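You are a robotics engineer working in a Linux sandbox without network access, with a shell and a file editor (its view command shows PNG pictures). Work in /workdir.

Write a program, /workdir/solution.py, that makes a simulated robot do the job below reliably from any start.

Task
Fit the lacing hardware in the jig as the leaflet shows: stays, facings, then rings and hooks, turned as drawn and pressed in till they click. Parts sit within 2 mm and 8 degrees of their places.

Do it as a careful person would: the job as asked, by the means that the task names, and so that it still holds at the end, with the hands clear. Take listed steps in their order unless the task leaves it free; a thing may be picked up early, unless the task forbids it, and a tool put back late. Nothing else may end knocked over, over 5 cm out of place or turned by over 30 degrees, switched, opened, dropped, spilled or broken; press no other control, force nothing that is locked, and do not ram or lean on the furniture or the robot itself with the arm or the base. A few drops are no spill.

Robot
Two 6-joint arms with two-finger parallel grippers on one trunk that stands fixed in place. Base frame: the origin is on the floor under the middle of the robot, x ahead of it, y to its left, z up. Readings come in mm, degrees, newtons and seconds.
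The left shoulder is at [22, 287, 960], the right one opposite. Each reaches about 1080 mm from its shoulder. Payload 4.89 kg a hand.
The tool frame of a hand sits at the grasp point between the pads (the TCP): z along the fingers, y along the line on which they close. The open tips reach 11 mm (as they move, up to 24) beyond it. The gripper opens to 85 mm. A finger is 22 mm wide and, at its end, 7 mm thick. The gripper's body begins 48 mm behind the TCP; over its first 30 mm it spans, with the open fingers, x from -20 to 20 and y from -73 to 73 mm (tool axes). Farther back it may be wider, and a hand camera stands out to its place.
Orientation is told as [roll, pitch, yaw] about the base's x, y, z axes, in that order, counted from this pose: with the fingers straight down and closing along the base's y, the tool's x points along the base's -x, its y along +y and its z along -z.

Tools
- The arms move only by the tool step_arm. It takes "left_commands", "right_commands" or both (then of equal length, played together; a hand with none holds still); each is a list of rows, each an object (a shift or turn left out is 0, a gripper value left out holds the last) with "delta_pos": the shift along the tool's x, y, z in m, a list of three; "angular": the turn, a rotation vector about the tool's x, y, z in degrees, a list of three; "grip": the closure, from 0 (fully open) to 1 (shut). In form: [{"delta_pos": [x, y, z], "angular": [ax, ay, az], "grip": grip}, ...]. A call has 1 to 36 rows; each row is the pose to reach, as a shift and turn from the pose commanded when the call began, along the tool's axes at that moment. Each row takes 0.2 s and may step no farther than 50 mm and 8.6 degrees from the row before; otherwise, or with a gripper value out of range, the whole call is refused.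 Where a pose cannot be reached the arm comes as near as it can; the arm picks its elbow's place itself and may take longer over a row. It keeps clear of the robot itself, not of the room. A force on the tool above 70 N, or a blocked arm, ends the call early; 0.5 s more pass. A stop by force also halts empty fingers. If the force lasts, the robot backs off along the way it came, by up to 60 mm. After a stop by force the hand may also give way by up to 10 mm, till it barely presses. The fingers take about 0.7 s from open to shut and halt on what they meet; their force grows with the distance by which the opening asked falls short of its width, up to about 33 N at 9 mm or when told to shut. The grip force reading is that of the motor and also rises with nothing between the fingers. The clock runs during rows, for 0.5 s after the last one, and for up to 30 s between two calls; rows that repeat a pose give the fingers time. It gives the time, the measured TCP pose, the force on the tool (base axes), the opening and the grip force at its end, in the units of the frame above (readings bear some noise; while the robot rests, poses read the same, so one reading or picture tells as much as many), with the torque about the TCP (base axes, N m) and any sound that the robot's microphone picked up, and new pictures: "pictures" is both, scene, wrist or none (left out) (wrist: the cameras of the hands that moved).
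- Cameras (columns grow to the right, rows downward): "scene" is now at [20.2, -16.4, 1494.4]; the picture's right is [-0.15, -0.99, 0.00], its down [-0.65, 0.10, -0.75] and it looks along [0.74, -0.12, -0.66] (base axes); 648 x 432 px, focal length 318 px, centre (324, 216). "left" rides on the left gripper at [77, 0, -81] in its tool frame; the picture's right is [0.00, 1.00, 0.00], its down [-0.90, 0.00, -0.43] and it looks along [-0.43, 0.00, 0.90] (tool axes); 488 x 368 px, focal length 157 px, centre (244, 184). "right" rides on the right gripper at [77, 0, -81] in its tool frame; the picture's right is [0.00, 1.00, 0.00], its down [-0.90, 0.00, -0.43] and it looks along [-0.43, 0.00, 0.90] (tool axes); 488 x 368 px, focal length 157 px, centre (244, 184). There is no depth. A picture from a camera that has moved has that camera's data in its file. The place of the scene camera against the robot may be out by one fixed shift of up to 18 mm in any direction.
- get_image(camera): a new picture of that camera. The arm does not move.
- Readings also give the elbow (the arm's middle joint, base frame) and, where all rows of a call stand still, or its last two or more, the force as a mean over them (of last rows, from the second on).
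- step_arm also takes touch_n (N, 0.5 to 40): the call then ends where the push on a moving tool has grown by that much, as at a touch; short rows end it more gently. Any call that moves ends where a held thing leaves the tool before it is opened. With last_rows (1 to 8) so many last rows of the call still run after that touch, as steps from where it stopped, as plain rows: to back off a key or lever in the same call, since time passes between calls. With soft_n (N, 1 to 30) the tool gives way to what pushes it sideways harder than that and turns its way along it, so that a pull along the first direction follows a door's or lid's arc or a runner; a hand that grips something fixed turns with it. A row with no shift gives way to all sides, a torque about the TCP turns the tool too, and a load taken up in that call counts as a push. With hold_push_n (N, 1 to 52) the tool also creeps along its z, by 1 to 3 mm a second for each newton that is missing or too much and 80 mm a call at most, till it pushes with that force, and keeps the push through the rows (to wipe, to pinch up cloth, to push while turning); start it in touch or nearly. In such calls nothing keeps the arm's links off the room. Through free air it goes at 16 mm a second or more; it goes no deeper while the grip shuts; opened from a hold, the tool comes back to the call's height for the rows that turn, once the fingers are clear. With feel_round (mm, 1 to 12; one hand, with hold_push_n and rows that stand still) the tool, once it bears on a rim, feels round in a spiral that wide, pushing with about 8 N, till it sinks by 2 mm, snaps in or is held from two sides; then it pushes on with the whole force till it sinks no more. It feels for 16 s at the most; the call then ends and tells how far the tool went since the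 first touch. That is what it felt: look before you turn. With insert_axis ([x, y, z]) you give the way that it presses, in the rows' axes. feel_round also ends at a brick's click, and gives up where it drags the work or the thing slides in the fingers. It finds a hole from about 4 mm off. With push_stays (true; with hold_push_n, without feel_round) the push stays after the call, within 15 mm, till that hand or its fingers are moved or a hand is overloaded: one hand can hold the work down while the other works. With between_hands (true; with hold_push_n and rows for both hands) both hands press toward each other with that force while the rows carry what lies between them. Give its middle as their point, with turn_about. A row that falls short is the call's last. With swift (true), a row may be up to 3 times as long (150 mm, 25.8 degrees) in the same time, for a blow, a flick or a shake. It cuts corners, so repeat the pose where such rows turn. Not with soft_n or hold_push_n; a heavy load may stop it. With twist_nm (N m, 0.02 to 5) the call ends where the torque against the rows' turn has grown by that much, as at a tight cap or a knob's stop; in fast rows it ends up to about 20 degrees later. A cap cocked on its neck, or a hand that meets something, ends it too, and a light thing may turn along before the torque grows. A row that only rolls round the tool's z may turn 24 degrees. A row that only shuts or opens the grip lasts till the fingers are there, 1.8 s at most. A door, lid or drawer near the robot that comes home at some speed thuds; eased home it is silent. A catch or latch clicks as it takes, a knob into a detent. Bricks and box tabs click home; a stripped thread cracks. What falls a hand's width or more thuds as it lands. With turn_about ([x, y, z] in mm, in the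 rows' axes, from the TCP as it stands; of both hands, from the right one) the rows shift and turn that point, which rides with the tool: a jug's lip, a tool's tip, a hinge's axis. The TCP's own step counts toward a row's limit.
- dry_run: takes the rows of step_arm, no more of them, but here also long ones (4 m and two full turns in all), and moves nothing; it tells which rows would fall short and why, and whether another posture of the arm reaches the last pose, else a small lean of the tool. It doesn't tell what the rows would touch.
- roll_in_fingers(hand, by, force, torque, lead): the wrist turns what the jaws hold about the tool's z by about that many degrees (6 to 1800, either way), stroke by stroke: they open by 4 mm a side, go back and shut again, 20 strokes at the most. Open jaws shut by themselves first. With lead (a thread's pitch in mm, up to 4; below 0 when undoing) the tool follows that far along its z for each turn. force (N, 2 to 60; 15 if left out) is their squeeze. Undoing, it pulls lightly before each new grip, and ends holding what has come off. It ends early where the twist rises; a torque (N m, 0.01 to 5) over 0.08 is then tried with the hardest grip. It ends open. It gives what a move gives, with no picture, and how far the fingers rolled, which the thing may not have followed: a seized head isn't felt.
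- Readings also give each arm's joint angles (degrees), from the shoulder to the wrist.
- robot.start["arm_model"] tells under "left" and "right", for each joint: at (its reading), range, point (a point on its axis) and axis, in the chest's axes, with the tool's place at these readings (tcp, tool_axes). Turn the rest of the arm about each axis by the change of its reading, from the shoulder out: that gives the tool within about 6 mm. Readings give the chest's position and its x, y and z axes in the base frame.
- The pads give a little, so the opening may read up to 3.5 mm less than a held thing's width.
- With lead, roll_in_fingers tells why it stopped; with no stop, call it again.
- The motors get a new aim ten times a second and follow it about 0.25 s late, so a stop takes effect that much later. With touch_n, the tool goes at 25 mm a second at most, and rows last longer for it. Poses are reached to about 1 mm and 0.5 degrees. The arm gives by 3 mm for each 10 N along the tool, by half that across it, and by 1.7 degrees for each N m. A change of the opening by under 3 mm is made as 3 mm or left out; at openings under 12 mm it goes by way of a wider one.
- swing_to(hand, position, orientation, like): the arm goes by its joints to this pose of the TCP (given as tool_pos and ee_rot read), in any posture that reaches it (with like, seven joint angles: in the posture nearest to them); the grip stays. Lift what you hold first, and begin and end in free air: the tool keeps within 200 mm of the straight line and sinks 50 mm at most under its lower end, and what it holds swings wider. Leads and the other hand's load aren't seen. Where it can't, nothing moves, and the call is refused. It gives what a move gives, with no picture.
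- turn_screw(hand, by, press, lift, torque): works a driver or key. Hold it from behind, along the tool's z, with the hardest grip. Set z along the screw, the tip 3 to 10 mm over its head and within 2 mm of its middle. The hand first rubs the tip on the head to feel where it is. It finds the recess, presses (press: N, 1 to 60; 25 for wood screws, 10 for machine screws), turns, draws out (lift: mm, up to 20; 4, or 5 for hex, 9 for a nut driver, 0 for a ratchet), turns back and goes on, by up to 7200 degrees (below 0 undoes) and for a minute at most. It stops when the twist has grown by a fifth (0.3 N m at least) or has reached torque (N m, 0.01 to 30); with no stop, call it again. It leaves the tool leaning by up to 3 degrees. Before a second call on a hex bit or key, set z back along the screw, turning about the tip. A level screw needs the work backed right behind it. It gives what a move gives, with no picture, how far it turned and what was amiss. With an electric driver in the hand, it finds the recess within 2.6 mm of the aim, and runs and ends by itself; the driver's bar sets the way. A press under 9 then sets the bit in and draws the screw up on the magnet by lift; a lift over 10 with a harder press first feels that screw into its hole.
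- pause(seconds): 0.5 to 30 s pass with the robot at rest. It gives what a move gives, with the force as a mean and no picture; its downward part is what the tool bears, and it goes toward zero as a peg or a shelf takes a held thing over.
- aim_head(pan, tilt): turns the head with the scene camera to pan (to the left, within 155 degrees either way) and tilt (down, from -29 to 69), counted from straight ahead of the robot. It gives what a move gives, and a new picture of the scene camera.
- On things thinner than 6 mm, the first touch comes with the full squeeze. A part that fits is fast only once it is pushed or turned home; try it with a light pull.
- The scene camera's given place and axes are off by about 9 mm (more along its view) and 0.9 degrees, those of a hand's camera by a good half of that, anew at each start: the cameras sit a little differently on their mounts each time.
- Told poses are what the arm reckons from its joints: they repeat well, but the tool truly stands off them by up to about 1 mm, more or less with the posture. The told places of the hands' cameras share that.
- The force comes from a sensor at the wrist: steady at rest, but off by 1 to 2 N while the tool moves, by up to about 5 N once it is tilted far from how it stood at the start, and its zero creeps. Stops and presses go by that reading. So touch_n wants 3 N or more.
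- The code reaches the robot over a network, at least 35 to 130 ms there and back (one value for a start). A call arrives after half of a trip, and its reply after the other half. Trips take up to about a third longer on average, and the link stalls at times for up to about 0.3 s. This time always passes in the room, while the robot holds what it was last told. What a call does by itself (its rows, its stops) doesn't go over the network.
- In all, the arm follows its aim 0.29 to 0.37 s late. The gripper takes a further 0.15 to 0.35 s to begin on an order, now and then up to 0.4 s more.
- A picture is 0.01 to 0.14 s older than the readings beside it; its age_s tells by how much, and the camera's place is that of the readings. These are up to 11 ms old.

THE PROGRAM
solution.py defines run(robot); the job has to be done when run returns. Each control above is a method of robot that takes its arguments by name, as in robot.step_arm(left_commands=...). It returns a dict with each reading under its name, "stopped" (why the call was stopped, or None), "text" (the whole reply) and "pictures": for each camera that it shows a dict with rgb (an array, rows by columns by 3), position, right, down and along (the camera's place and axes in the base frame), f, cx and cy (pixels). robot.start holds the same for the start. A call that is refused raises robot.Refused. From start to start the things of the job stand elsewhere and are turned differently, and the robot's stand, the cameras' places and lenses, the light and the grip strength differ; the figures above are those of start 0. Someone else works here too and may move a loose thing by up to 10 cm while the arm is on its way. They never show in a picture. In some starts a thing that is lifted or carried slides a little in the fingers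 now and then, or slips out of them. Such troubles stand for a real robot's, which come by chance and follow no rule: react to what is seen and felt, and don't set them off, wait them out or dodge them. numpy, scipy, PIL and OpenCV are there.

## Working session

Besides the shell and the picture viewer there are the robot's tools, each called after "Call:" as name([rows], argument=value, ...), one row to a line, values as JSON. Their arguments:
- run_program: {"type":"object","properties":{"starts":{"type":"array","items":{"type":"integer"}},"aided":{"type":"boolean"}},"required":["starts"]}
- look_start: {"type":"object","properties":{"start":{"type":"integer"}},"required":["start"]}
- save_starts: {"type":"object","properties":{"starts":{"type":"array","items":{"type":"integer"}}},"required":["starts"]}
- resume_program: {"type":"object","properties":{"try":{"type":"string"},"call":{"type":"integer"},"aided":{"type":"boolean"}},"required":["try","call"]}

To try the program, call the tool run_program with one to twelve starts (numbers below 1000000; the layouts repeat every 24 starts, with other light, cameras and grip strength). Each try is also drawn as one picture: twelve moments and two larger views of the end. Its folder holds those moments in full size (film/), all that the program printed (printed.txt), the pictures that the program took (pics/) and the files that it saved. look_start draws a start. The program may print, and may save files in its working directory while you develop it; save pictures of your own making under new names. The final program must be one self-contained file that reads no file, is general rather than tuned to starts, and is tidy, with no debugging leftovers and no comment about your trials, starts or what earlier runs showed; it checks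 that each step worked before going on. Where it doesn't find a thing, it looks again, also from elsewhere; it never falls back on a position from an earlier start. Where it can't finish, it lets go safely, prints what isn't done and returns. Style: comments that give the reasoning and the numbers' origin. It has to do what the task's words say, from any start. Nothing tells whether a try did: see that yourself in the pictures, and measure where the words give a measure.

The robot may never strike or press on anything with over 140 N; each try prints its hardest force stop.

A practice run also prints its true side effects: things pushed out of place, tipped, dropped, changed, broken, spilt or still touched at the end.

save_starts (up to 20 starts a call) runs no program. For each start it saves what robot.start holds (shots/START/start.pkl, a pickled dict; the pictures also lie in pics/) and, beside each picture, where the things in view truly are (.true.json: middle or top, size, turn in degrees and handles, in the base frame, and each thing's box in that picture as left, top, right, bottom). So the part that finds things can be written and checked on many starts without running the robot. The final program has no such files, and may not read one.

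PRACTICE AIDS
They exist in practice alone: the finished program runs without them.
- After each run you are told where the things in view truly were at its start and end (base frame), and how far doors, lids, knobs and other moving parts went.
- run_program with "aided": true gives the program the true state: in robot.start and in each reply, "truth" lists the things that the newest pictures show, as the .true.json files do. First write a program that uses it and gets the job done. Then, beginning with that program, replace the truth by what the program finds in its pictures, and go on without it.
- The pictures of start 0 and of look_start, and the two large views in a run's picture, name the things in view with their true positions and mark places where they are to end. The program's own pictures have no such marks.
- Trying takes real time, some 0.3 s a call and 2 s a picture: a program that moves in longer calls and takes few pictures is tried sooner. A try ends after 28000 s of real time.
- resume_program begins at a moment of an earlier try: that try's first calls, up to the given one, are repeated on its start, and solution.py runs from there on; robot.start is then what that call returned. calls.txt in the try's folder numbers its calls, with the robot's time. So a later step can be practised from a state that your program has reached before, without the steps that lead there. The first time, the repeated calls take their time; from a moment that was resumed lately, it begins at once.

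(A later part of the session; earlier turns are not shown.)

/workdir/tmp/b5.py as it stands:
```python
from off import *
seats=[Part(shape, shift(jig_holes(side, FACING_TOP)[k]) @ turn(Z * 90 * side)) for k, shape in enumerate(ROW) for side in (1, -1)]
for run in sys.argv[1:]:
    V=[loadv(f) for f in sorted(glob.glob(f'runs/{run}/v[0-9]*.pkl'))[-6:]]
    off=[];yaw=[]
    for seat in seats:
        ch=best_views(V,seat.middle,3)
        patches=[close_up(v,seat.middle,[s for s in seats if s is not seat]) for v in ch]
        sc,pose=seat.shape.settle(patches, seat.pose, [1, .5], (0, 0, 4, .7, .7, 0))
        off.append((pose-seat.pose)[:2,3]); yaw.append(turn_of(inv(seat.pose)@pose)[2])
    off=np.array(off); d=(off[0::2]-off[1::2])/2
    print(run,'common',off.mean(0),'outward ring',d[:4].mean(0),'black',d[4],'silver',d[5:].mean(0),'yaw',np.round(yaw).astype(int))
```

Call:
run_program(starts=[48,55,73,74,75,77,78,80,81,82], aided=true)

```text
start 48: the program ran to its end; ended at 2031 s after 634 calls; force stops 0; side effects: none; picture: runs/034_start48/film.png
truly, at the start (base frame, mm): white backing stay middle [698.0, 121.0, 777.0], turned -90.0 degrees; leather facing middle [649.0, 121.0, 777.0], turned -90.0 degrees; white backing stay middle [766.0, 121.0, 777.0], turned 90.0 degrees; leather facing middle [815.0, 121.0, 777.0], turned 90.0 degrees; brass lace ring middle [634.0, -164.0, 768.0], turned -49.0 degrees; brass lace ring middle [764.0, -425.0, 768.0], turned -25.0 degrees; brass lace ring middle [845.0, -272.0, 765.0], turned 27.0 degrees; brass lace ring middle [621.0, -444.0, 765.0], turned 170.0 degrees; brass lace ring middle [712.0, -321.0, 778.0], turned -90.0 degrees; brass lace ring middle [695.0, -455.0, 768.0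], turned -80.0 degrees; silver speed hook middle [626.0, -364.0, 767.0], turned 152.0 degrees; silver speed hook middle [625.0, -322.0, 767.0], turned 174.0 degrees; silver speed hook middle [827.0, -95.0, 774.0], turned -95.0 degrees; silver speed hook middle [751.0, -393.0, 779.0], turned -90.0 degrees; silver speed hook middle [632.0, -55.0, 774.0], turned 96.0 degrees; black locking hook middle [802.0, -420.0, 775.0], turned 178.0 degrees
truly, at the end (base frame, mm): white backing stay middle [691.0, -121.0, 785.0], turned -90.0 degrees; leather facing middle [691.0, -121.0, 788.0], turned -90.0 degrees; white backing stay middle [775.0, -121.0, 785.0], turned 90.0 degrees; leather facing middle [775.0, -121.0, 788.0], turned 90.0 degrees; brass lace ring middle [757.0, -84.0, 789.0], turned 90.0 degrees; brass lace ring middle [708.0, -84.0, 789.0], turned -89.0 degrees; brass lace ring middle [708.0, -60.0, 789.0], turned -90.0 degrees; brass lace ring middle [757.0, -36.0, 789.0], turned 89.0 degrees; brass lace ring middle [709.0, -108.0, 789.0], turned -90.0 degrees; brass lace ring middle [757.0, -60.0, 789.0], turned 91.0 degrees; silver speed hook middle [767.0, -180.0, 790.0], turned 91.0 degrees; silver speed hook middle [765.0, -156.0, 790.0], turned 90.0 degrees; silver speed hook middle [698.0, -180.0, 790.0], turned -89.0 degrees; black locking hook middle [764.0, -132.0, 791.0], turned 90.0 degrees; black locking hook middle [702.0, -132.0, 791.0], turned -90.0 degrees; leaflet middle [730.0, 470.0, 893.0], turned -90.0 degrees
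END fitted 16 laid 4 sim 2031 real 2934 cpu 272 mem 284

start 55: the program ran to its end; ended at 2531 s after 823 calls; force stops 0; side effects: none; picture: runs/034_start55/film.png
truly, at the start (base frame, mm): white backing stay middle [698.0, 221.0, 777.0], turned -90.0 degrees; leather facing middle [649.0, 221.0, 777.0], turned -90.0 degrees; white backing stay middle [766.0, 221.0, 777.0], turned 90.0 degrees; leather facing middle [815.0, 221.0, 777.0], turned 90.0 degrees; brass lace ring middle [612.0, -242.0, 768.0], turned 7.0 degrees; brass lace ring middle [624.0, -86.0, 765.0], turned -128.0 degrees; brass lace ring middle [667.0, -257.0, 778.0], turned -90.0 degrees; brass lace ring middle [667.0, -293.0, 778.0], turned -90.0 degrees; brass lace ring middle [712.0, -185.0, 778.0], turned -90.0 degrees; brass lace ring middle [712.0, -257.0, 778.0], turned -90.0 degrees; brass lace ring middle [712.0, -293.0, 778.0], turned -90.0 degrees; silver speed hook middle [623.0, -315.0, 769.0], turned 156.0 degrees; silver speed hook middle [640.0, 40.0, 774.0], turned 9.0 degrees; black locking hook middle [635.0, -31.0, 775.0], turned 77.0 degrees; black locking hook middle [690.0, -334.0, 770.0], turned -99.0 degrees; setting jig middle [732.0, -20.0, 778.0], turned -90.0 degrees
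truly, at the end (base frame, mm): leather facing middle [691.0, -20.0, 788.0], turned -90.0 degrees; white backing stay middle [776.0, -20.0, 785.0], turned 90.0 degrees; leather facing middle [776.0, -20.0, 788.0], turned 90.0 degrees; brass lace ring middle [709.0, -7.0, 789.0], turned -90.0 degrees; brass lace ring middle [709.0, 17.0, 789.0], turned -90.0 degrees; brass lace ring middle [709.0, 41.0, 789.0], turned -89.0 degrees; brass lace ring middle [709.0, 65.0, 789.0], turned -90.0 degrees; brass lace ring middle [758.0, 65.0, 789.0], turned 90.0 degrees; brass lace ring middle [758.0, 41.0, 789.0], turned 90.0 degrees; silver speed hook middle [701.0, -55.0, 790.0], turned -90.0 degrees; black locking hook middle [764.0, -31.0, 791.0], turned 90.0 degrees; black locking hook middle [703.0, -31.0, 791.0], turned -90.0 degrees; leaflet middle [729.0, 567.0, 893.0], turned -89.0 degrees
truly, parts that move: zero key slides from 0 (shut) to 6 (open) mm: -0 at the start, -0 to -0 on the way, -0 at the end; count key slides from 0 (shut) to 6 (open) mm: -0 at the start, -0 to -0 on the way, -0 at the end; boot tongue turns from 0 (shut) to 75 (open) degrees: -0 at the start, -0 to -0 on the way, -0 at the end; boot tongue turns from 0 (shut) to 73 (open) degrees: -0 at the start, -0 to -0 on the way, -0 at the end; boot tongue turns from 0 (shut) to 75 (open) degrees: -0 at the start, -0 to -0 on the way, -0 at the end; detector switch slides from 0 (shut) to 16 (open) mm: 0 at the start, 0 to 0 on the way, 0 at the end; boot tongue turns from 0 (shut) to 75 (open) degrees: -0 at the start, -0 to -0 on the way, -0 at the end
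END fitted 16 laid 4 sim 2531 real 3974 cpu 329 mem 277

start 73: the program ran to its end; ended at 2369 s after 725 calls; force stops 0; side effects: none; picture: runs/034_start73/film.png
truly, at the start (base frame, mm): white backing stay middle [798.0, 271.0, 777.0], turned -90.0 degrees; leather facing middle [749.0, 271.0, 777.0], turned -90.0 degrees; white backing stay middle [866.0, 271.0, 777.0], turned 90.0 degrees; leather facing middle [915.0, 271.0, 777.0], turned 90.0 degrees; brass lace ring middle [869.0, -114.0, 778.0], turned -177.0 degrees; brass lace ring middle [812.0, -268.0, 776.0], turned 32.0 degrees; brass lace ring middle [767.0, -243.0, 778.0], turned -90.0 degrees; brass lace ring middle [812.0, -135.0, 778.0], turned -90.0 degrees; brass lace ring middle [711.0, 14.0, 765.0], turned 111.0 degrees; brass lace ring middle [950.0, -237.0, 765.0], turned -10.0 degrees; brass lace ring middle [955.0, -191.0, 765.0], turned -54.0 degrees; silver speed hook middle [721.0, -69.0, 766.0], turned -47.0 degrees; silver speed hook middle [712.0, -255.0, 768.0], turned -159.0 degrees; silver speed hook middle [735.0, -312.0, 766.0], turned -84.0 degrees; black locking hook middle [710.0, 61.0, 768.0], turned 178.0 degrees; black locking hook middle [855.0, -275.0, 775.0], turned 120.0 degrees
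truly, at the end (base frame, mm): leather facing middle [790.0, 29.0, 788.0], turned -90.0 degrees; white backing stay middle [875.0, 29.0, 785.0], turned 90.0 degrees; leather facing middle [875.0, 29.0, 788.0], turned 90.0 degrees; silver speed hook middle [872.0, -54.0, 790.0], turned 90.0 degrees
truly, parts that move: count key slides from 0 (shut) to 6 (open) mm: -0 at the start, -0 to -0 on the way, -0 at the end; boot tongue turns from 0 (shut) to 75 (open) degrees: -0 at the start, -0 to -0 on the way, -0 at the end; zero key slides from 0 (shut) to 6 (open) mm: -0 at the start, -0 to -0 on the way, -0 at the end; detector switch slides from 0 (shut) to 16 (open) mm: 0 at the start, 0 to 0 on the way, 0 at the end; boot tongue turns from 0 (shut) to 75 (open) degrees: -0 at the start, -0 to -0 on the way, -0 at the end; boot tongue turns from 0 (shut) to 75 (open) degrees: -0 at the start, -0 to -0 on the way, -0 at the end; boot tongue turns from 0 (shut) to 73 (open) degrees: -0 at the start, -0 to -0 on the way, -0 at the end
END fitted 16 laid 4 sim 2369 real 3223 cpu 288 mem 282

start 74: the program ran to its end; ended at 1875 s after 608 calls; force stops 0; side effects: none; picture: runs/034_start74/film.png
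truly, at the start (base frame, mm): white backing stay middle [648.0, 321.0, 777.0], turned -90.0 degrees; leather facing middle [599.0, 321.0, 777.0], turned -90.0 degrees; white backing stay middle [716.0, 321.0, 777.0], turned 90.0 degrees; leather facing middle [765.0, 321.0, 777.0], turned 90.0 degrees; brass lace ring middle [561.0, -100.0, 768.0], turned -57.0 degrees; brass lace ring middle [621.0, -236.0, 765.0], turned 54.0 degrees; brass lace ring middle [617.0, -157.0, 778.0], turned -90.0 degrees; brass lace ring middle [617.0, -193.0, 778.0], turned -90.0 degrees; brass lace ring middle [662.0, -85.0, 778.0], turned -90.0 degrees; brass lace ring middle [697.0, -243.0, 765.0], turned 97.0 degrees; brass lace ring middle [662.0, -157.0, 778.0], turned -90.0 degrees; brass lace ring middle [662.0, -193.0, 778.0], turned -90.0 degrees; silver speed hook middle [700.0, -121.0, 779.0], turned -90.0 degrees; silver speed hook middle [793.0, 19.0, 769.0], turned -25.0 degrees; silver speed hook middle [570.0, -161.0, 766.0], turned 83.0 degrees; silver speed hook middle [871.0, -175.0, 766.0], turned -14.0 degrees
truly, at the end (base frame, mm): leather facing middle [640.0, 79.0, 788.0], turned -90.0 degrees; leather facing middle [725.0, 79.0, 788.0], turned 90.0 degrees; brass lace ring middle [658.0, 92.0, 789.0], turned -90.0 degrees; brass lace ring middle [707.0, 92.0, 789.0], turned 90.0 degrees; brass lace ring middle [658.0, 164.0, 789.0], turned -90.0 degrees; brass lace ring middle [707.0, 116.0, 789.0], turned 90.0 degrees; brass lace ring middle [658.0, 140.0, 789.0], turned -90.0 degrees; brass lace ring middle [658.0, 116.0, 789.0], turned -89.0 degrees; brass lace ring middle [707.0, 164.0, 789.0], turned 89.0 degrees; brass lace ring middle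 [707.0, 140.0, 789.0], turned 90.0 degrees; silver speed hook middle [643.0, -4.0, 790.0], turned -90.0 degrees; silver speed hook middle [718.0, 20.0, 790.0], turned 89.0 degrees; silver speed hook middle [647.0, 20.0, 790.0], turned -90.0 degrees; silver speed hook middle [650.0, 44.0, 790.0], turned -91.0 degrees; black locking hook middle [652.0, 68.0, 791.0], turned -90.0 degrees; black locking hook middle [714.0, 68.0, 791.0], turned 90.0 degrees
truly, parts that move: detector switch slides from 0 (shut) to 16 (open) mm: 0 at the start, 0 to 0 on the way, 0 at the end; boot tongue turns from 0 (shut) to 75 (open) degrees: -0 at the start, -0 to -0 on the way, -0 at the end; zero key slides from 0 (shut) to 6 (open) mm: -0 at the start, -0 to -0 on the way, -0 at the end; count key slides from 0 (shut) to 6 (open) mm: -0 at the start, -0 to -0 on the way, -0 at the end; boot tongue turns from 0 (shut) to 75 (open) degrees: -0 at the start, -0 to -0 on the way, -0 at the end; boot tongue turns from 0 (shut) to 75 (open) degrees: -0 at the start, -0 to -0 on the way, -0 at the end
END fitted 16 laid 4 sim 1875 real 2825 cpu 262 mem 273

start 75: the program ran to its end; ended at 3049 s after 921 calls; force stops 0; side effects: none; picture: runs/034_start75/film.png
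truly, at the start (base frame, mm): white backing stay middle [648.0, 171.0, 777.0], turned -90.0 degrees; leather facing middle [599.0, 171.0, 777.0], turned -90.0 degrees; white backing stay middle [716.0, 171.0, 777.0], turned 90.0 degrees; leather facing middle [765.0, 171.0, 777.0], turned 90.0 degrees; brass lace ring middle [797.0, -329.0, 765.0], turned 103.0 degrees; brass lace ring middle [550.0, -321.0, 766.0], turned 63.0 degrees; brass lace ring middle [617.0, -307.0, 778.0], turned -90.0 degrees; brass lace ring middle [575.0, -39.0, 768.0], turned -7.0 degrees; brass lace ring middle [765.0, -395.0, 769.0], turned 45.0 degrees; brass lace ring middle [567.0, -126.0, 765.0], turned 64.0 degrees; brass lace ring middle [571.0, -257.0, 765.0], turned -23.0 degrees; brass lace ring middle [793.0, -140.0, 765.0], turned -59.0 degrees; silver speed hook middle [674.0, -205.0, 774.0], turned -34.0 degrees; silver speed hook middle [705.0, -403.0, 766.0], turned 145.0 degrees; silver speed hook middle [799.0, -247.0, 766.0], turned 175.0 degrees; silver speed hook middle [797.0, -199.0, 768.0], turned 18.0 degrees
truly, at the end (base frame, mm): white backing stay middle [640.0, -71.0, 785.0], turned -90.0 degrees; leather facing middle [640.0, -71.0, 788.0], turned -90.0 degrees; white backing stay middle [725.0, -71.0, 785.0], turned 90.0 degrees; leather facing middle [725.0, -71.0, 788.0], turned 90.0 degrees; brass lace ring middle [707.0, -34.0, 789.0], turned 90.0 degrees; brass lace ring middle [658.0, 14.0, 789.0], turned -90.0 degrees; brass lace ring middle [658.0, -58.0, 789.0], turned -90.0 degrees; brass lace ring middle [658.0, -10.0, 789.0], turned -90.0 degrees; brass lace ring middle [658.0, -34.0, 789.0], turned -90.0 degrees; brass lace ring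 middle [707.0, -10.0, 789.0], turned 90.0 degrees; silver speed hook middle [647.0, -130.0, 790.0], turned -92.0 degrees; silver speed hook middle [718.0, -130.0, 790.0], turned 92.0 degrees; silver speed hook middle [715.0, -106.0, 790.0], turned 92.0 degrees; silver speed hook middle [722.0, -154.0, 790.0], turned 90.0 degrees; black locking hook middle [651.0, -82.0, 791.0], turned -90.0 degrees; leaflet middle [688.0, 524.0, 893.0], turned -90.0 degrees
truly, parts that move: detector switch slides from 0 (shut) to 16 (open) mm: 0 at the start, 0 to 0 on the way, 0 at the end; boot tongue turns from 0 (shut) to 75 (open) degrees: -0 at the start, -0 to -0 on the way, -0 at the end; count key slides from 0 (shut) to 6 (open) mm: -0 at the start, -0 to -0 on the way, -0 at the end; zero key slides from 0 (shut) to 6 (open) mm: -0 at the start, -0 to -0 on the way, -0 at the end
END fitted 16 laid 4 sim 3049 real 4057 cpu 490 mem 283

start 77: the program ran to its end; ended at 2408 s after 751 calls; force stops 0; side effects: none; picture: runs/034_start77/film.png
truly, at the start (base frame, mm): white backing stay middle [698.0, 171.0, 777.0], turned -90.0 degrees; leather facing middle [649.0, 171.0, 777.0], turned -90.0 degrees; white backing stay middle [766.0, 171.0, 777.0], turned 90.0 degrees; leather facing middle [815.0, 171.0, 777.0], turned 90.0 degrees; brass lace ring middle [625.0, -70.0, 765.0], turned -41.0 degrees; brass lace ring middle [618.0, -369.0, 765.0], turned -164.0 degrees; brass lace ring middle [608.0, -230.0, 768.0], turned -4.0 degrees; brass lace ring middle [667.0, -343.0, 778.0], turned -90.0 degrees; brass lace ring middle [848.0, -152.0, 765.0], turned -70.0 degrees; brass lace ring middle [852.0, -311.0, 765.0], turned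 -91.0 degrees; brass lace ring middle [620.0, -283.0, 764.0], turned 10.0 degrees; brass lace ring middle [660.0, -406.0, 768.0], turned -87.0 degrees; silver speed hook middle [854.0, -66.0, 766.0], turned 54.0 degrees; silver speed hook middle [854.0, -203.0, 767.0], turned 53.0 degrees; silver speed hook middle [749.0, -208.0, 774.0], turned 37.0 degrees; silver speed hook middle [795.0, -235.0, 779.0], turned -90.0 degrees
truly, at the end (base frame, mm): white backing stay middle [691.0, -70.0, 785.0], turned -90.0 degrees; leather facing middle [691.0, -70.0, 788.0], turned -90.0 degrees; white backing stay middle [775.0, -71.0, 785.0], turned 90.0 degrees; leather facing middle [775.0, -71.0, 788.0], turned 90.0 degrees; brass lace ring middle [757.0, -34.0, 789.0], turned 90.0 degrees; brass lace ring middle [757.0, -58.0, 789.0], turned 90.0 degrees; brass lace ring middle [758.0, 14.0, 789.0], turned 89.0 degrees; brass lace ring middle [709.0, -9.0, 789.0], turned -91.0 degrees; brass lace ring middle [758.0, -10.0, 789.0], turned 90.0 degrees; brass lace ring middle [709.0, 15.0, 789.0], turned -91.0 degrees; silver speed hook middle [698.0, -129.0, 790.0], turned -89.0 degrees; silver speed hook middle [771.0, -154.0, 790.0], turned 88.0 degrees; silver speed hook middle [767.0, -130.0, 790.0], turned 88.0 degrees; black locking hook middle [764.0, -82.0, 791.0], turned 91.0 degrees; black locking hook middle [702.0, -81.0, 791.0], turned -90.0 degrees; leaflet middle [730.0, 520.0, 893.0], turned -90.0 degrees
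truly, parts that move: boot tongue turns from 0 (shut) to 75 (open) degrees: -0 at the start, -0 to -0 on the way, -0 at the end; zero key slides from 0 (shut) to 6 (open) mm: -0 at the start, -0 to -0 on the way, -0 at the end; count key slides from 0 (shut) to 6 (open) mm: -0 at the start, -0 to -0 on the way, -0 at the end; boot tongue turns from 0 (shut) to 75 (open) degrees: -0 at the start, -0 to -0 on the way, -0 at the end; boot tongue turns from 0 (shut) to 73 (open) degrees: -0 at the start, -0 to -0 on the way, -0 at the end; detector switch slides from 0 (shut) to 16 (open) mm: 0 at the start, 0 to 0 on the way, 0 at the end; boot tongue turns from 0 (shut) to 75 (open) degrees: -0 at the start, -0 to -0 on the way, -0 at the end
END fitted 16 laid 4 sim 2408 real 3045 cpu 291 mem 282

start 78: the program ran to its end; ended at 2411 s after 756 calls; force stops 0; side effects: none; picture: runs/034_start78/film.png
truly, at the start (base frame, mm): white backing stay middle [748.0, 321.0, 777.0], turned -90.0 degrees; leather facing middle [699.0, 321.0, 777.0], turned -90.0 degrees; white backing stay middle [816.0, 321.0, 777.0], turned 90.0 degrees; leather facing middle [865.0, 321.0, 777.0], turned 90.0 degrees; brass lace ring middle [717.0, -85.0, 778.0], turned -90.0 degrees; brass lace ring middle [675.0, -178.0, 767.0], turned -70.0 degrees; brass lace ring middle [671.0, 94.0, 765.0], turned -1.0 degrees; brass lace ring middle [767.0, -244.0, 764.0], turned 168.0 degrees; brass lace ring middle [888.0, -215.0, 767.0], turned 52.0 degrees; brass lace ring middle [833.0, -239.0, 769.0], turned -76.0 degrees; brass lace ring middle [658.0, -35.0, 765.0], turned 174.0 degrees; brass lace ring middle [762.0, -193.0, 778.0], turned -90.0 degrees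; silver speed hook middle [797.0, -56.0, 774.0], turned -78.0 degrees; silver speed hook middle [676.0, -113.0, 770.0], turned -102.0 degrees; silver speed hook middle [755.0, -121.0, 779.0], turned 83.0 degrees; silver speed hook middle [855.0, -302.0, 766.0], turned -68.0 degrees
truly, at the end (base frame, mm): leather facing middle [740.0, 79.0, 788.0], turned -90.0 degrees; leather facing middle [825.0, 79.0, 788.0], turned 90.0 degrees; brass lace ring middle [807.0, 164.0, 789.0], turned 90.0 degrees; brass lace ring middle [758.0, 140.0, 789.0], turned -90.0 degrees; brass lace ring middle [758.0, 116.0, 789.0], turned -90.0 degrees; brass lace ring middle [807.0, 116.0, 789.0], turned 90.0 degrees; brass lace ring middle [807.0, 140.0, 789.0], turned 90.0 degrees; brass lace ring middle [758.0, 92.0, 789.0], turned -90.0 degrees; brass lace ring middle [807.0, 92.0, 789.0], turned 90.0 degrees; brass lace ring middle [759.0, 164.0, 789.0], turned -90.0 degrees; silver speed hook middle [748.0, 20.0, 790.0], turned -90.0 degrees; black locking hook middle [814.0, 68.0, 791.0], turned 91.0 degrees; black locking hook middle [752.0, 68.0, 791.0], turned -90.0 degrees
truly, parts that move: zero key slides from 0 (shut) to 6 (open) mm: -0 at the start, -0 to -0 on the way, -0 at the end; count key slides from 0 (shut) to 6 (open) mm: -0 at the start, -0 to -0 on the way, -0 at the end; boot tongue turns from 0 (shut) to 75 (open) degrees: -0 at the start, -0 to -0 on the way, -0 at the end; boot tongue turns from 0 (shut) to 75 (open) degrees: -0 at the start, -0 to -0 on the way, -0 at the end; boot tongue turns from 0 (shut) to 75 (open) degrees: -0 at the start, -0 to -0 on the way, -0 at the end; detector switch slides from 0 (shut) to 16 (open) mm: 0 at the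 start, 0 to 0 on the way, 0 at the end; boot tongue turns from 0 (shut) to 73 (open) degrees: -0 at the start, -0 to -0 on the way, -0 at the end; boot tongue turns from 0 (shut) to 67 (open) degrees: -0 at the start, -0 to -0 on the way, -0 at the end
END fitted 16 laid 4 sim 2411 real 3346 cpu 271 mem 273

start 80: the program ran to its end; ended at 2802 s after 819 calls; force stops 0; side effects: none; picture: runs/034_start80/film.png
truly, at the start (base frame, mm): white backing stay middle [798.0, 321.0, 777.0], turned -90.0 degrees; leather facing middle [749.0, 321.0, 777.0], turned -90.0 degrees; white backing stay middle [866.0, 321.0, 777.0], turned 90.0 degrees; leather facing middle [915.0, 321.0, 777.0], turned 90.0 degrees; brass lace ring middle [771.0, -59.0, 773.0], turned -114.0 degrees; brass lace ring middle [767.0, -121.0, 778.0], turned -90.0 degrees; brass lace ring middle [719.0, -181.0, 765.0], turned -22.0 degrees; brass lace ring middle [759.0, -229.0, 768.0], turned 10.0 degrees; brass lace ring middle [717.0, -67.0, 765.0], turned 82.0 degrees; brass lace ring middle [863.0, -227.0, 768.0], turned 0.0 degrees; brass lace ring middle [812.0, -157.0, 778.0], turned -90.0 degrees; brass lace ring middle [949.0, -205.0, 765.0], turned -105.0 degrees; silver speed hook middle [727.0, -138.0, 767.0], turned 167.0 degrees; silver speed hook middle [850.0, -157.0, 779.0], turned -90.0 degrees; black locking hook middle [943.0, -130.0, 767.0], turned -51.0 degrees; black locking hook middle [947.0, -57.0, 768.0], turned 8.0 degrees
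truly, at the end (base frame, mm): leather facing middle [790.0, 79.0, 788.0], turned -90.0 degrees; white backing stay middle [876.0, 79.0, 785.0], turned 90.0 degrees; leather facing middle [876.0, 79.0, 788.0], turned 90.0 degrees; brass lace ring middle [808.0, 92.0, 789.0], turned -91.0 degrees; brass lace ring middle [857.0, 164.0, 789.0], turned 90.0 degrees; brass lace ring middle [808.0, 116.0, 789.0], turned -90.0 degrees; brass lace ring middle [808.0, 140.0, 789.0], turned -90.0 degrees; brass lace ring middle [857.0, 116.0, 789.0], turned 90.0 degrees; brass lace ring middle [857.0, 140.0, 789.0], turned 90.0 degrees; brass lace ring middle [857.0, 92.0, 789.0], turned 91.0 degrees; silver speed hook middle [798.0, 20.0, 790.0], turned -90.0 degrees; silver speed hook middle [868.0, 20.0, 790.0], turned 91.0 degrees; silver speed hook middle [865.0, 44.0, 790.0], turned 89.0 degrees; silver speed hook middle [800.0, 44.0, 790.0], turned -90.0 degrees; silver speed hook middle [793.0, -4.0, 790.0], turned -91.0 degrees; silver speed hook middle [872.0, -4.0, 790.0], turned 90.0 degrees
truly, parts that move: boot tongue turns from 0 (shut) to 75 (open) degrees: -0 at the start, -0 to -0 on the way, -0 at the end; boot tongue turns from 0 (shut) to 73 (open) degrees: -0 at the start, -0 to -0 on the way, -0 at the end; boot tongue turns from 0 (shut) to 75 (open) degrees: -0 at the start, -0 to -0 on the way, -0 at the end; detector switch slides from 0 (shut) to 16 (open) mm: 0 at the start, 0 to 0 on the way, 0 at the end; count key slides from 0 (shut) to 6 (open) mm: -0 at the start, -0 to -0 on the way, -0 at the end; zero key slides from 0 (shut) to 6 (open) mm: -0 at the start, -0 to -0 on the way, -0 at the end; boot tongue turns from 0 (shut) to 75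 (open) degrees: -0 at the start, -0 to -0 on the way, -0 at the end
END fitted 16 laid 4 sim 2802 real 3739 cpu 375 mem 282

start 81: the program ran to its end; ended at 2401 s after 728 calls; force stops 0; side effects: none; picture: runs/034_start81/film.png
truly, at the start (base frame, mm): white backing stay middle [798.0, 121.0, 777.0], turned -90.0 degrees; leather facing middle [749.0, 121.0, 777.0], turned -90.0 degrees; white backing stay middle [866.0, 121.0, 777.0], turned 90.0 degrees; leather facing middle [915.0, 121.0, 777.0], turned 90.0 degrees; brass lace ring middle [741.0, -434.0, 764.0], turned 83.0 degrees; brass lace ring middle [951.0, -42.0, 765.0], turned 24.0 degrees; brass lace ring middle [767.0, -393.0, 778.0], turned -90.0 degrees; brass lace ring middle [713.0, -205.0, 769.0], turned 142.0 degrees; brass lace ring middle [812.0, -357.0, 778.0], turned -90.0 degrees; brass lace ring middle [877.0, -443.0, 768.0], turned -130.0 degrees; silver speed hook middle [719.0, -184.0, 768.0], turned -89.0 degrees; silver speed hook middle [717.0, -362.0, 767.0], turned -92.0 degrees; silver speed hook middle [799.0, -441.0, 767.0], turned -66.0 degrees; black locking hook middle [710.0, -298.0, 767.0], turned 13.0 degrees; black locking hook middle [957.0, -340.0, 767.0], turned 50.0 degrees; setting jig middle [832.0, -120.0, 778.0], turned -90.0 degrees
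truly, at the end (base frame, mm): white backing stay middle [791.0, -121.0, 785.0], turned -90.0 degrees; leather facing middle [791.0, -121.0, 788.0], turned -90.0 degrees; leather facing middle [875.0, -121.0, 788.0], turned 90.0 degrees; brass lace ring middle [810.0, -60.0, 789.0], turned -90.0 degrees; brass lace ring middle [858.0, -84.0, 789.0], turned 89.0 degrees; brass lace ring middle [858.0, -60.0, 789.0], turned 90.0 degrees; brass lace ring middle [858.0, -36.0, 789.0], turned 90.0 degrees; brass lace ring middle [857.0, -108.0, 789.0], turned 90.0 degrees; brass lace ring middle [809.0, -84.0, 789.0], turned -90.0 degrees; brass lace ring middle [810.0, -36.0, 789.0], turned -90.0 degrees; brass lace ring middle [809.0, -108.0, 789.0], turned -90.0 degrees; silver speed hook middle [799.0, -180.0, 790.0], turned -90.0 degrees; silver speed hook middle [865.0, -156.0, 790.0], turned 90.0 degrees; silver speed hook middle [801.0, -156.0, 790.0], turned -89.0 degrees; silver speed hook middle [794.0, -204.0, 790.0], turned -90.0 degrees; silver speed hook middle [868.0, -180.0, 790.0], turned 90.0 degrees
truly, parts that move: boot tongue turns from 0 (shut) to 75 (open) degrees: -0 at the start, -0 to -0 on the way, -0 at the end; detector switch slides from 0 (shut) to 16 (open) mm: 0 at the start, 0 to 0 on the way, 0 at the end; count key slides from 0 (shut) to 6 (open) mm: -0 at the start, -0 to -0 on the way, -0 at the end; zero key slides from 0 (shut) to 6 (open) mm: -0 at the start, -0 to -0 on the way, -0 at the end
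END fitted 16 laid 4 sim 2401 real 3694 cpu 361 mem 280

start 82: the program ran to its end; ended at 2137 s after 675 calls; force stops 0; side effects: none; picture: runs/034_start82/film.png
truly, at the start (base frame, mm): white backing stay middle [648.0, 171.0, 777.0], turned -90.0 degrees; leather facing middle [599.0, 171.0, 777.0], turned -90.0 degrees; white backing stay middle [716.0, 171.0, 777.0], turned 90.0 degrees; leather facing middle [765.0, 171.0, 777.0], turned 90.0 degrees; brass lace ring middle [582.0, -34.0, 768.0], turned -64.0 degrees; brass lace ring middle [807.0, -114.0, 765.0], turned -22.0 degrees; brass lace ring middle [562.0, -282.0, 765.0], turned 98.0 degrees; brass lace ring middle [579.0, -396.0, 765.0], turned -170.0 degrees; brass lace ring middle [615.0, -347.0, 778.0], turned -122.0 degrees; brass lace ring middle [811.0, -242.0, 768.0], turned -11.0 degrees; brass lace ring middle [662.0, -307.0, 778.0], turned -90.0 degrees; brass lace ring middle [790.0, -321.0, 767.0], turned 83.0 degrees; silver speed hook middle [571.0, -318.0, 769.0], turned 63.0 degrees; silver speed hook middle [636.0, -388.0, 766.0], turned 110.0 degrees; silver speed hook middle [665.0, -385.0, 769.0], turned 176.0 degrees; silver speed hook middle [582.0, -133.0, 774.0], turned 104.0 degrees
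truly, at the end (base frame, mm): white backing stay middle [640.0, -71.0, 785.0], turned -90.0 degrees; leather facing middle [640.0, -71.0, 788.0], turned -90.0 degrees; white backing stay middle [725.0, -71.0, 785.0], turned 90.0 degrees; leather facing middle [725.0, -71.0, 788.0], turned 90.0 degrees; brass lace ring middle [658.0, -34.0, 789.0], turned -90.0 degrees; brass lace ring middle [658.0, 14.0, 789.0], turned -91.0 degrees; brass lace ring middle [658.0, -58.0, 789.0], turned -91.0 degrees; brass lace ring middle [658.0, -10.0, 789.0], turned -90.0 degrees; black locking hook middle [713.0, -82.0, 791.0], turned 90.0 degrees; black locking hook middle [652.0, -82.0, 791.0], turned -90.0 degrees; leaflet middle [672.0, 519.0, 893.0], turned -92.0 degrees
truly, parts that move: zero key slides from 0 (shut) to 6 (open) mm: -0 at the start, -0 to -0 on the way, -0 at the end; boot tongue turns from 0 (shut) to 75 (open) degrees: -0 at the start, -0 to -0 on the way, -0 at the end; count key slides from 0 (shut) to 6 (open) mm: -0 at the start, -0 to -0 on the way, -0 at the end; boot tongue turns from 0 (shut) to 73 (open) degrees: -0 at the start, -0 to -0 on the way, -0 at the end; boot tongue turns from 0 (shut) to 75 (open) degrees: -0 at the start, -0 to -0 on the way, -0 at the end; detector switch slides from 0 (shut) to 16 (open) mm: 0 at the start, 0 to 0 on the way, 0 at the end; boot tongue turns from 0 (shut) to 75 (open) degrees: -0 at the start, -0 to -0 on the way, -0 at the end
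END fitted 16 laid 4 sim 2137 real 3119 cpu 304 mem 283
```

```bash
cd /workdir && for r in runs/034_*; do echo "== $r"; grep -E "trying again|no picture|no close|doubt|Cannot|FAULTS|ODD|Traceback|SURVEY" $r/log.txt | cut -c1-110 | sed -E 's/^\[[0-9]+ v[0-9]+ c[0-9]+\] //' | sed -E 's/SURVEY ([0-9]+).*/SURVEY \1/' | sed -E 's/[0-9]+\.[0-9]+/N/g' | sort | uniq -c | sort -rn; done
```

```text
== runs/034_start48
      1 SURVEY 16
      1 FAULTS 16 []
== runs/034_start55
      1 SURVEY 16
      1 FAULTS 16 []
      1 FAULTS 15 []
== runs/034_start73
      1 SURVEY 16
      1 FAULTS 16 []
== runs/034_start74
      1 SURVEY 16
      1 FAULTS 16 []
== runs/034_start75
      3 trying again: something slipped out of the right hand
      2 SURVEY 16
      1 trying again: the black hook has moved in the fingers
      1 FAULTS 16 []
== runs/034_start77
      2 trying again: something slipped out of the right hand
      2 SURVEY 16
      1 trying again: the fingers shut on N mm, not N
      1 FAULTS 16 []
== runs/034_start78
      3 trying again: something slipped out of the right hand
      1 SURVEY 16
      1 FAULTS 16 []
== runs/034_start80
      1 trying again: the fingers shut on N mm, not N
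      1 SURVEY 16
      1 FAULTS 16 []
== runs/034_start81
      2 SURVEY 16
      1 trying again: something slipped out of the right hand
      1 FAULTS 16 []
== runs/034_start82
      1 SURVEY 16
      1 FAULTS 16 []
```

```bash
cd /workdir && PYTHONPATH=$PYTHONPATH:. python3 tmp/b5.py 034_start48 034_start55 034_start73 034_start74 034_start75 034_start77 034_start78 034_start80 034_start81 034_start82 2>&1 | cut -c1-200; ls runs/034_start75 | grep -v pkl; cat runs/034_start75/printed.txt
```

```text
034_start48 common [0.98 0.4 ] outward ring [ 0.24 -0.36] black [ 0.03 -0.17] silver [-0.13 -0.34] yaw [-1  0  1 -1  1 -1  1 -3  0 -1  0  0  0  0  1 -2]
034_start55 common [1.25 0.71] outward ring [-0.08  0.03] black [-0.17  0.21] silver [-0.15  0.05] yaw [ 0  0 -1  0 -3  0 -1  1  0  0 -1  1 -1  2  1  0]
034_start73 common [0.53 0.13] outward ring [0.4  0.14] black [0.26 0.09] silver [0.47 0.1 ] yaw [ 0  2  1 -1 -1  0  0  0  0  0  0  0 -1  0  0  0]
034_start74 common [0.72 0.34] outward ring [0.31 0.22] black [0.36 0.2 ] silver [0.43 0.27] yaw [-1  0  0 -1 -1  1  0 -1  0  0  0 -1 -1  0  0 -2]
034_start75 common [0.32 0.23] outward ring [ 0.19 -0.26] black [ 0.2  -0.27] silver [ 0.41 -0.22] yaw [ 0  0  0  0  1  0  1  0 -1 -1  1  0  1 -2  1 -2]
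034_start77 common [0.71 0.4 ] outward ring [ 0.18 -0.59] black [-0.17 -0.38] silver [-0.1  -0.49] yaw [-1 -1 -1 -4  0 -1  0  0  0  0 -1  1 -2  0 -2  1]
034_start78 common [0.49 0.  ] outward ring [ 0.13 -0.17] black [ 0.14 -0.07] silver [ 0.15 -0.05] yaw [-1  1  1 -3 -1 -1 -1  0  0 -1  1  0  0  0  0 -1]
034_start80 common [-0.01  0.29] outward ring [ 0.31 -0.32] black [ 0.41 -0.1 ] silver [ 0.51 -0.2 ] yaw [-1  0  0  1 -3  1  1  0  0 -1  0  1  1  1  0  0]
034_start81 common [0.18 0.07] outward ring [-0.22  0.11] black [-0.08  0.09] silver [-0.29  0.1 ] yaw [-2 -1  0  1  0  0  0  1  0  0 -1  3 -1  0 -1  0]
034_start82 common [0.19 0.41] outward ring [0.26 0.09] black [0.02 0.2 ] silver [0.04 0.13] yaw [-1 -1  1 -4  0 -2  0 -1  0  0 -1  0 -1  0  0  0]
calls.txt
film
film.png
log.txt
pics
printed.txt
solution.py
END fitted 16 laid 4 sim 3049 real 4057 cpu 490 mem 283
```

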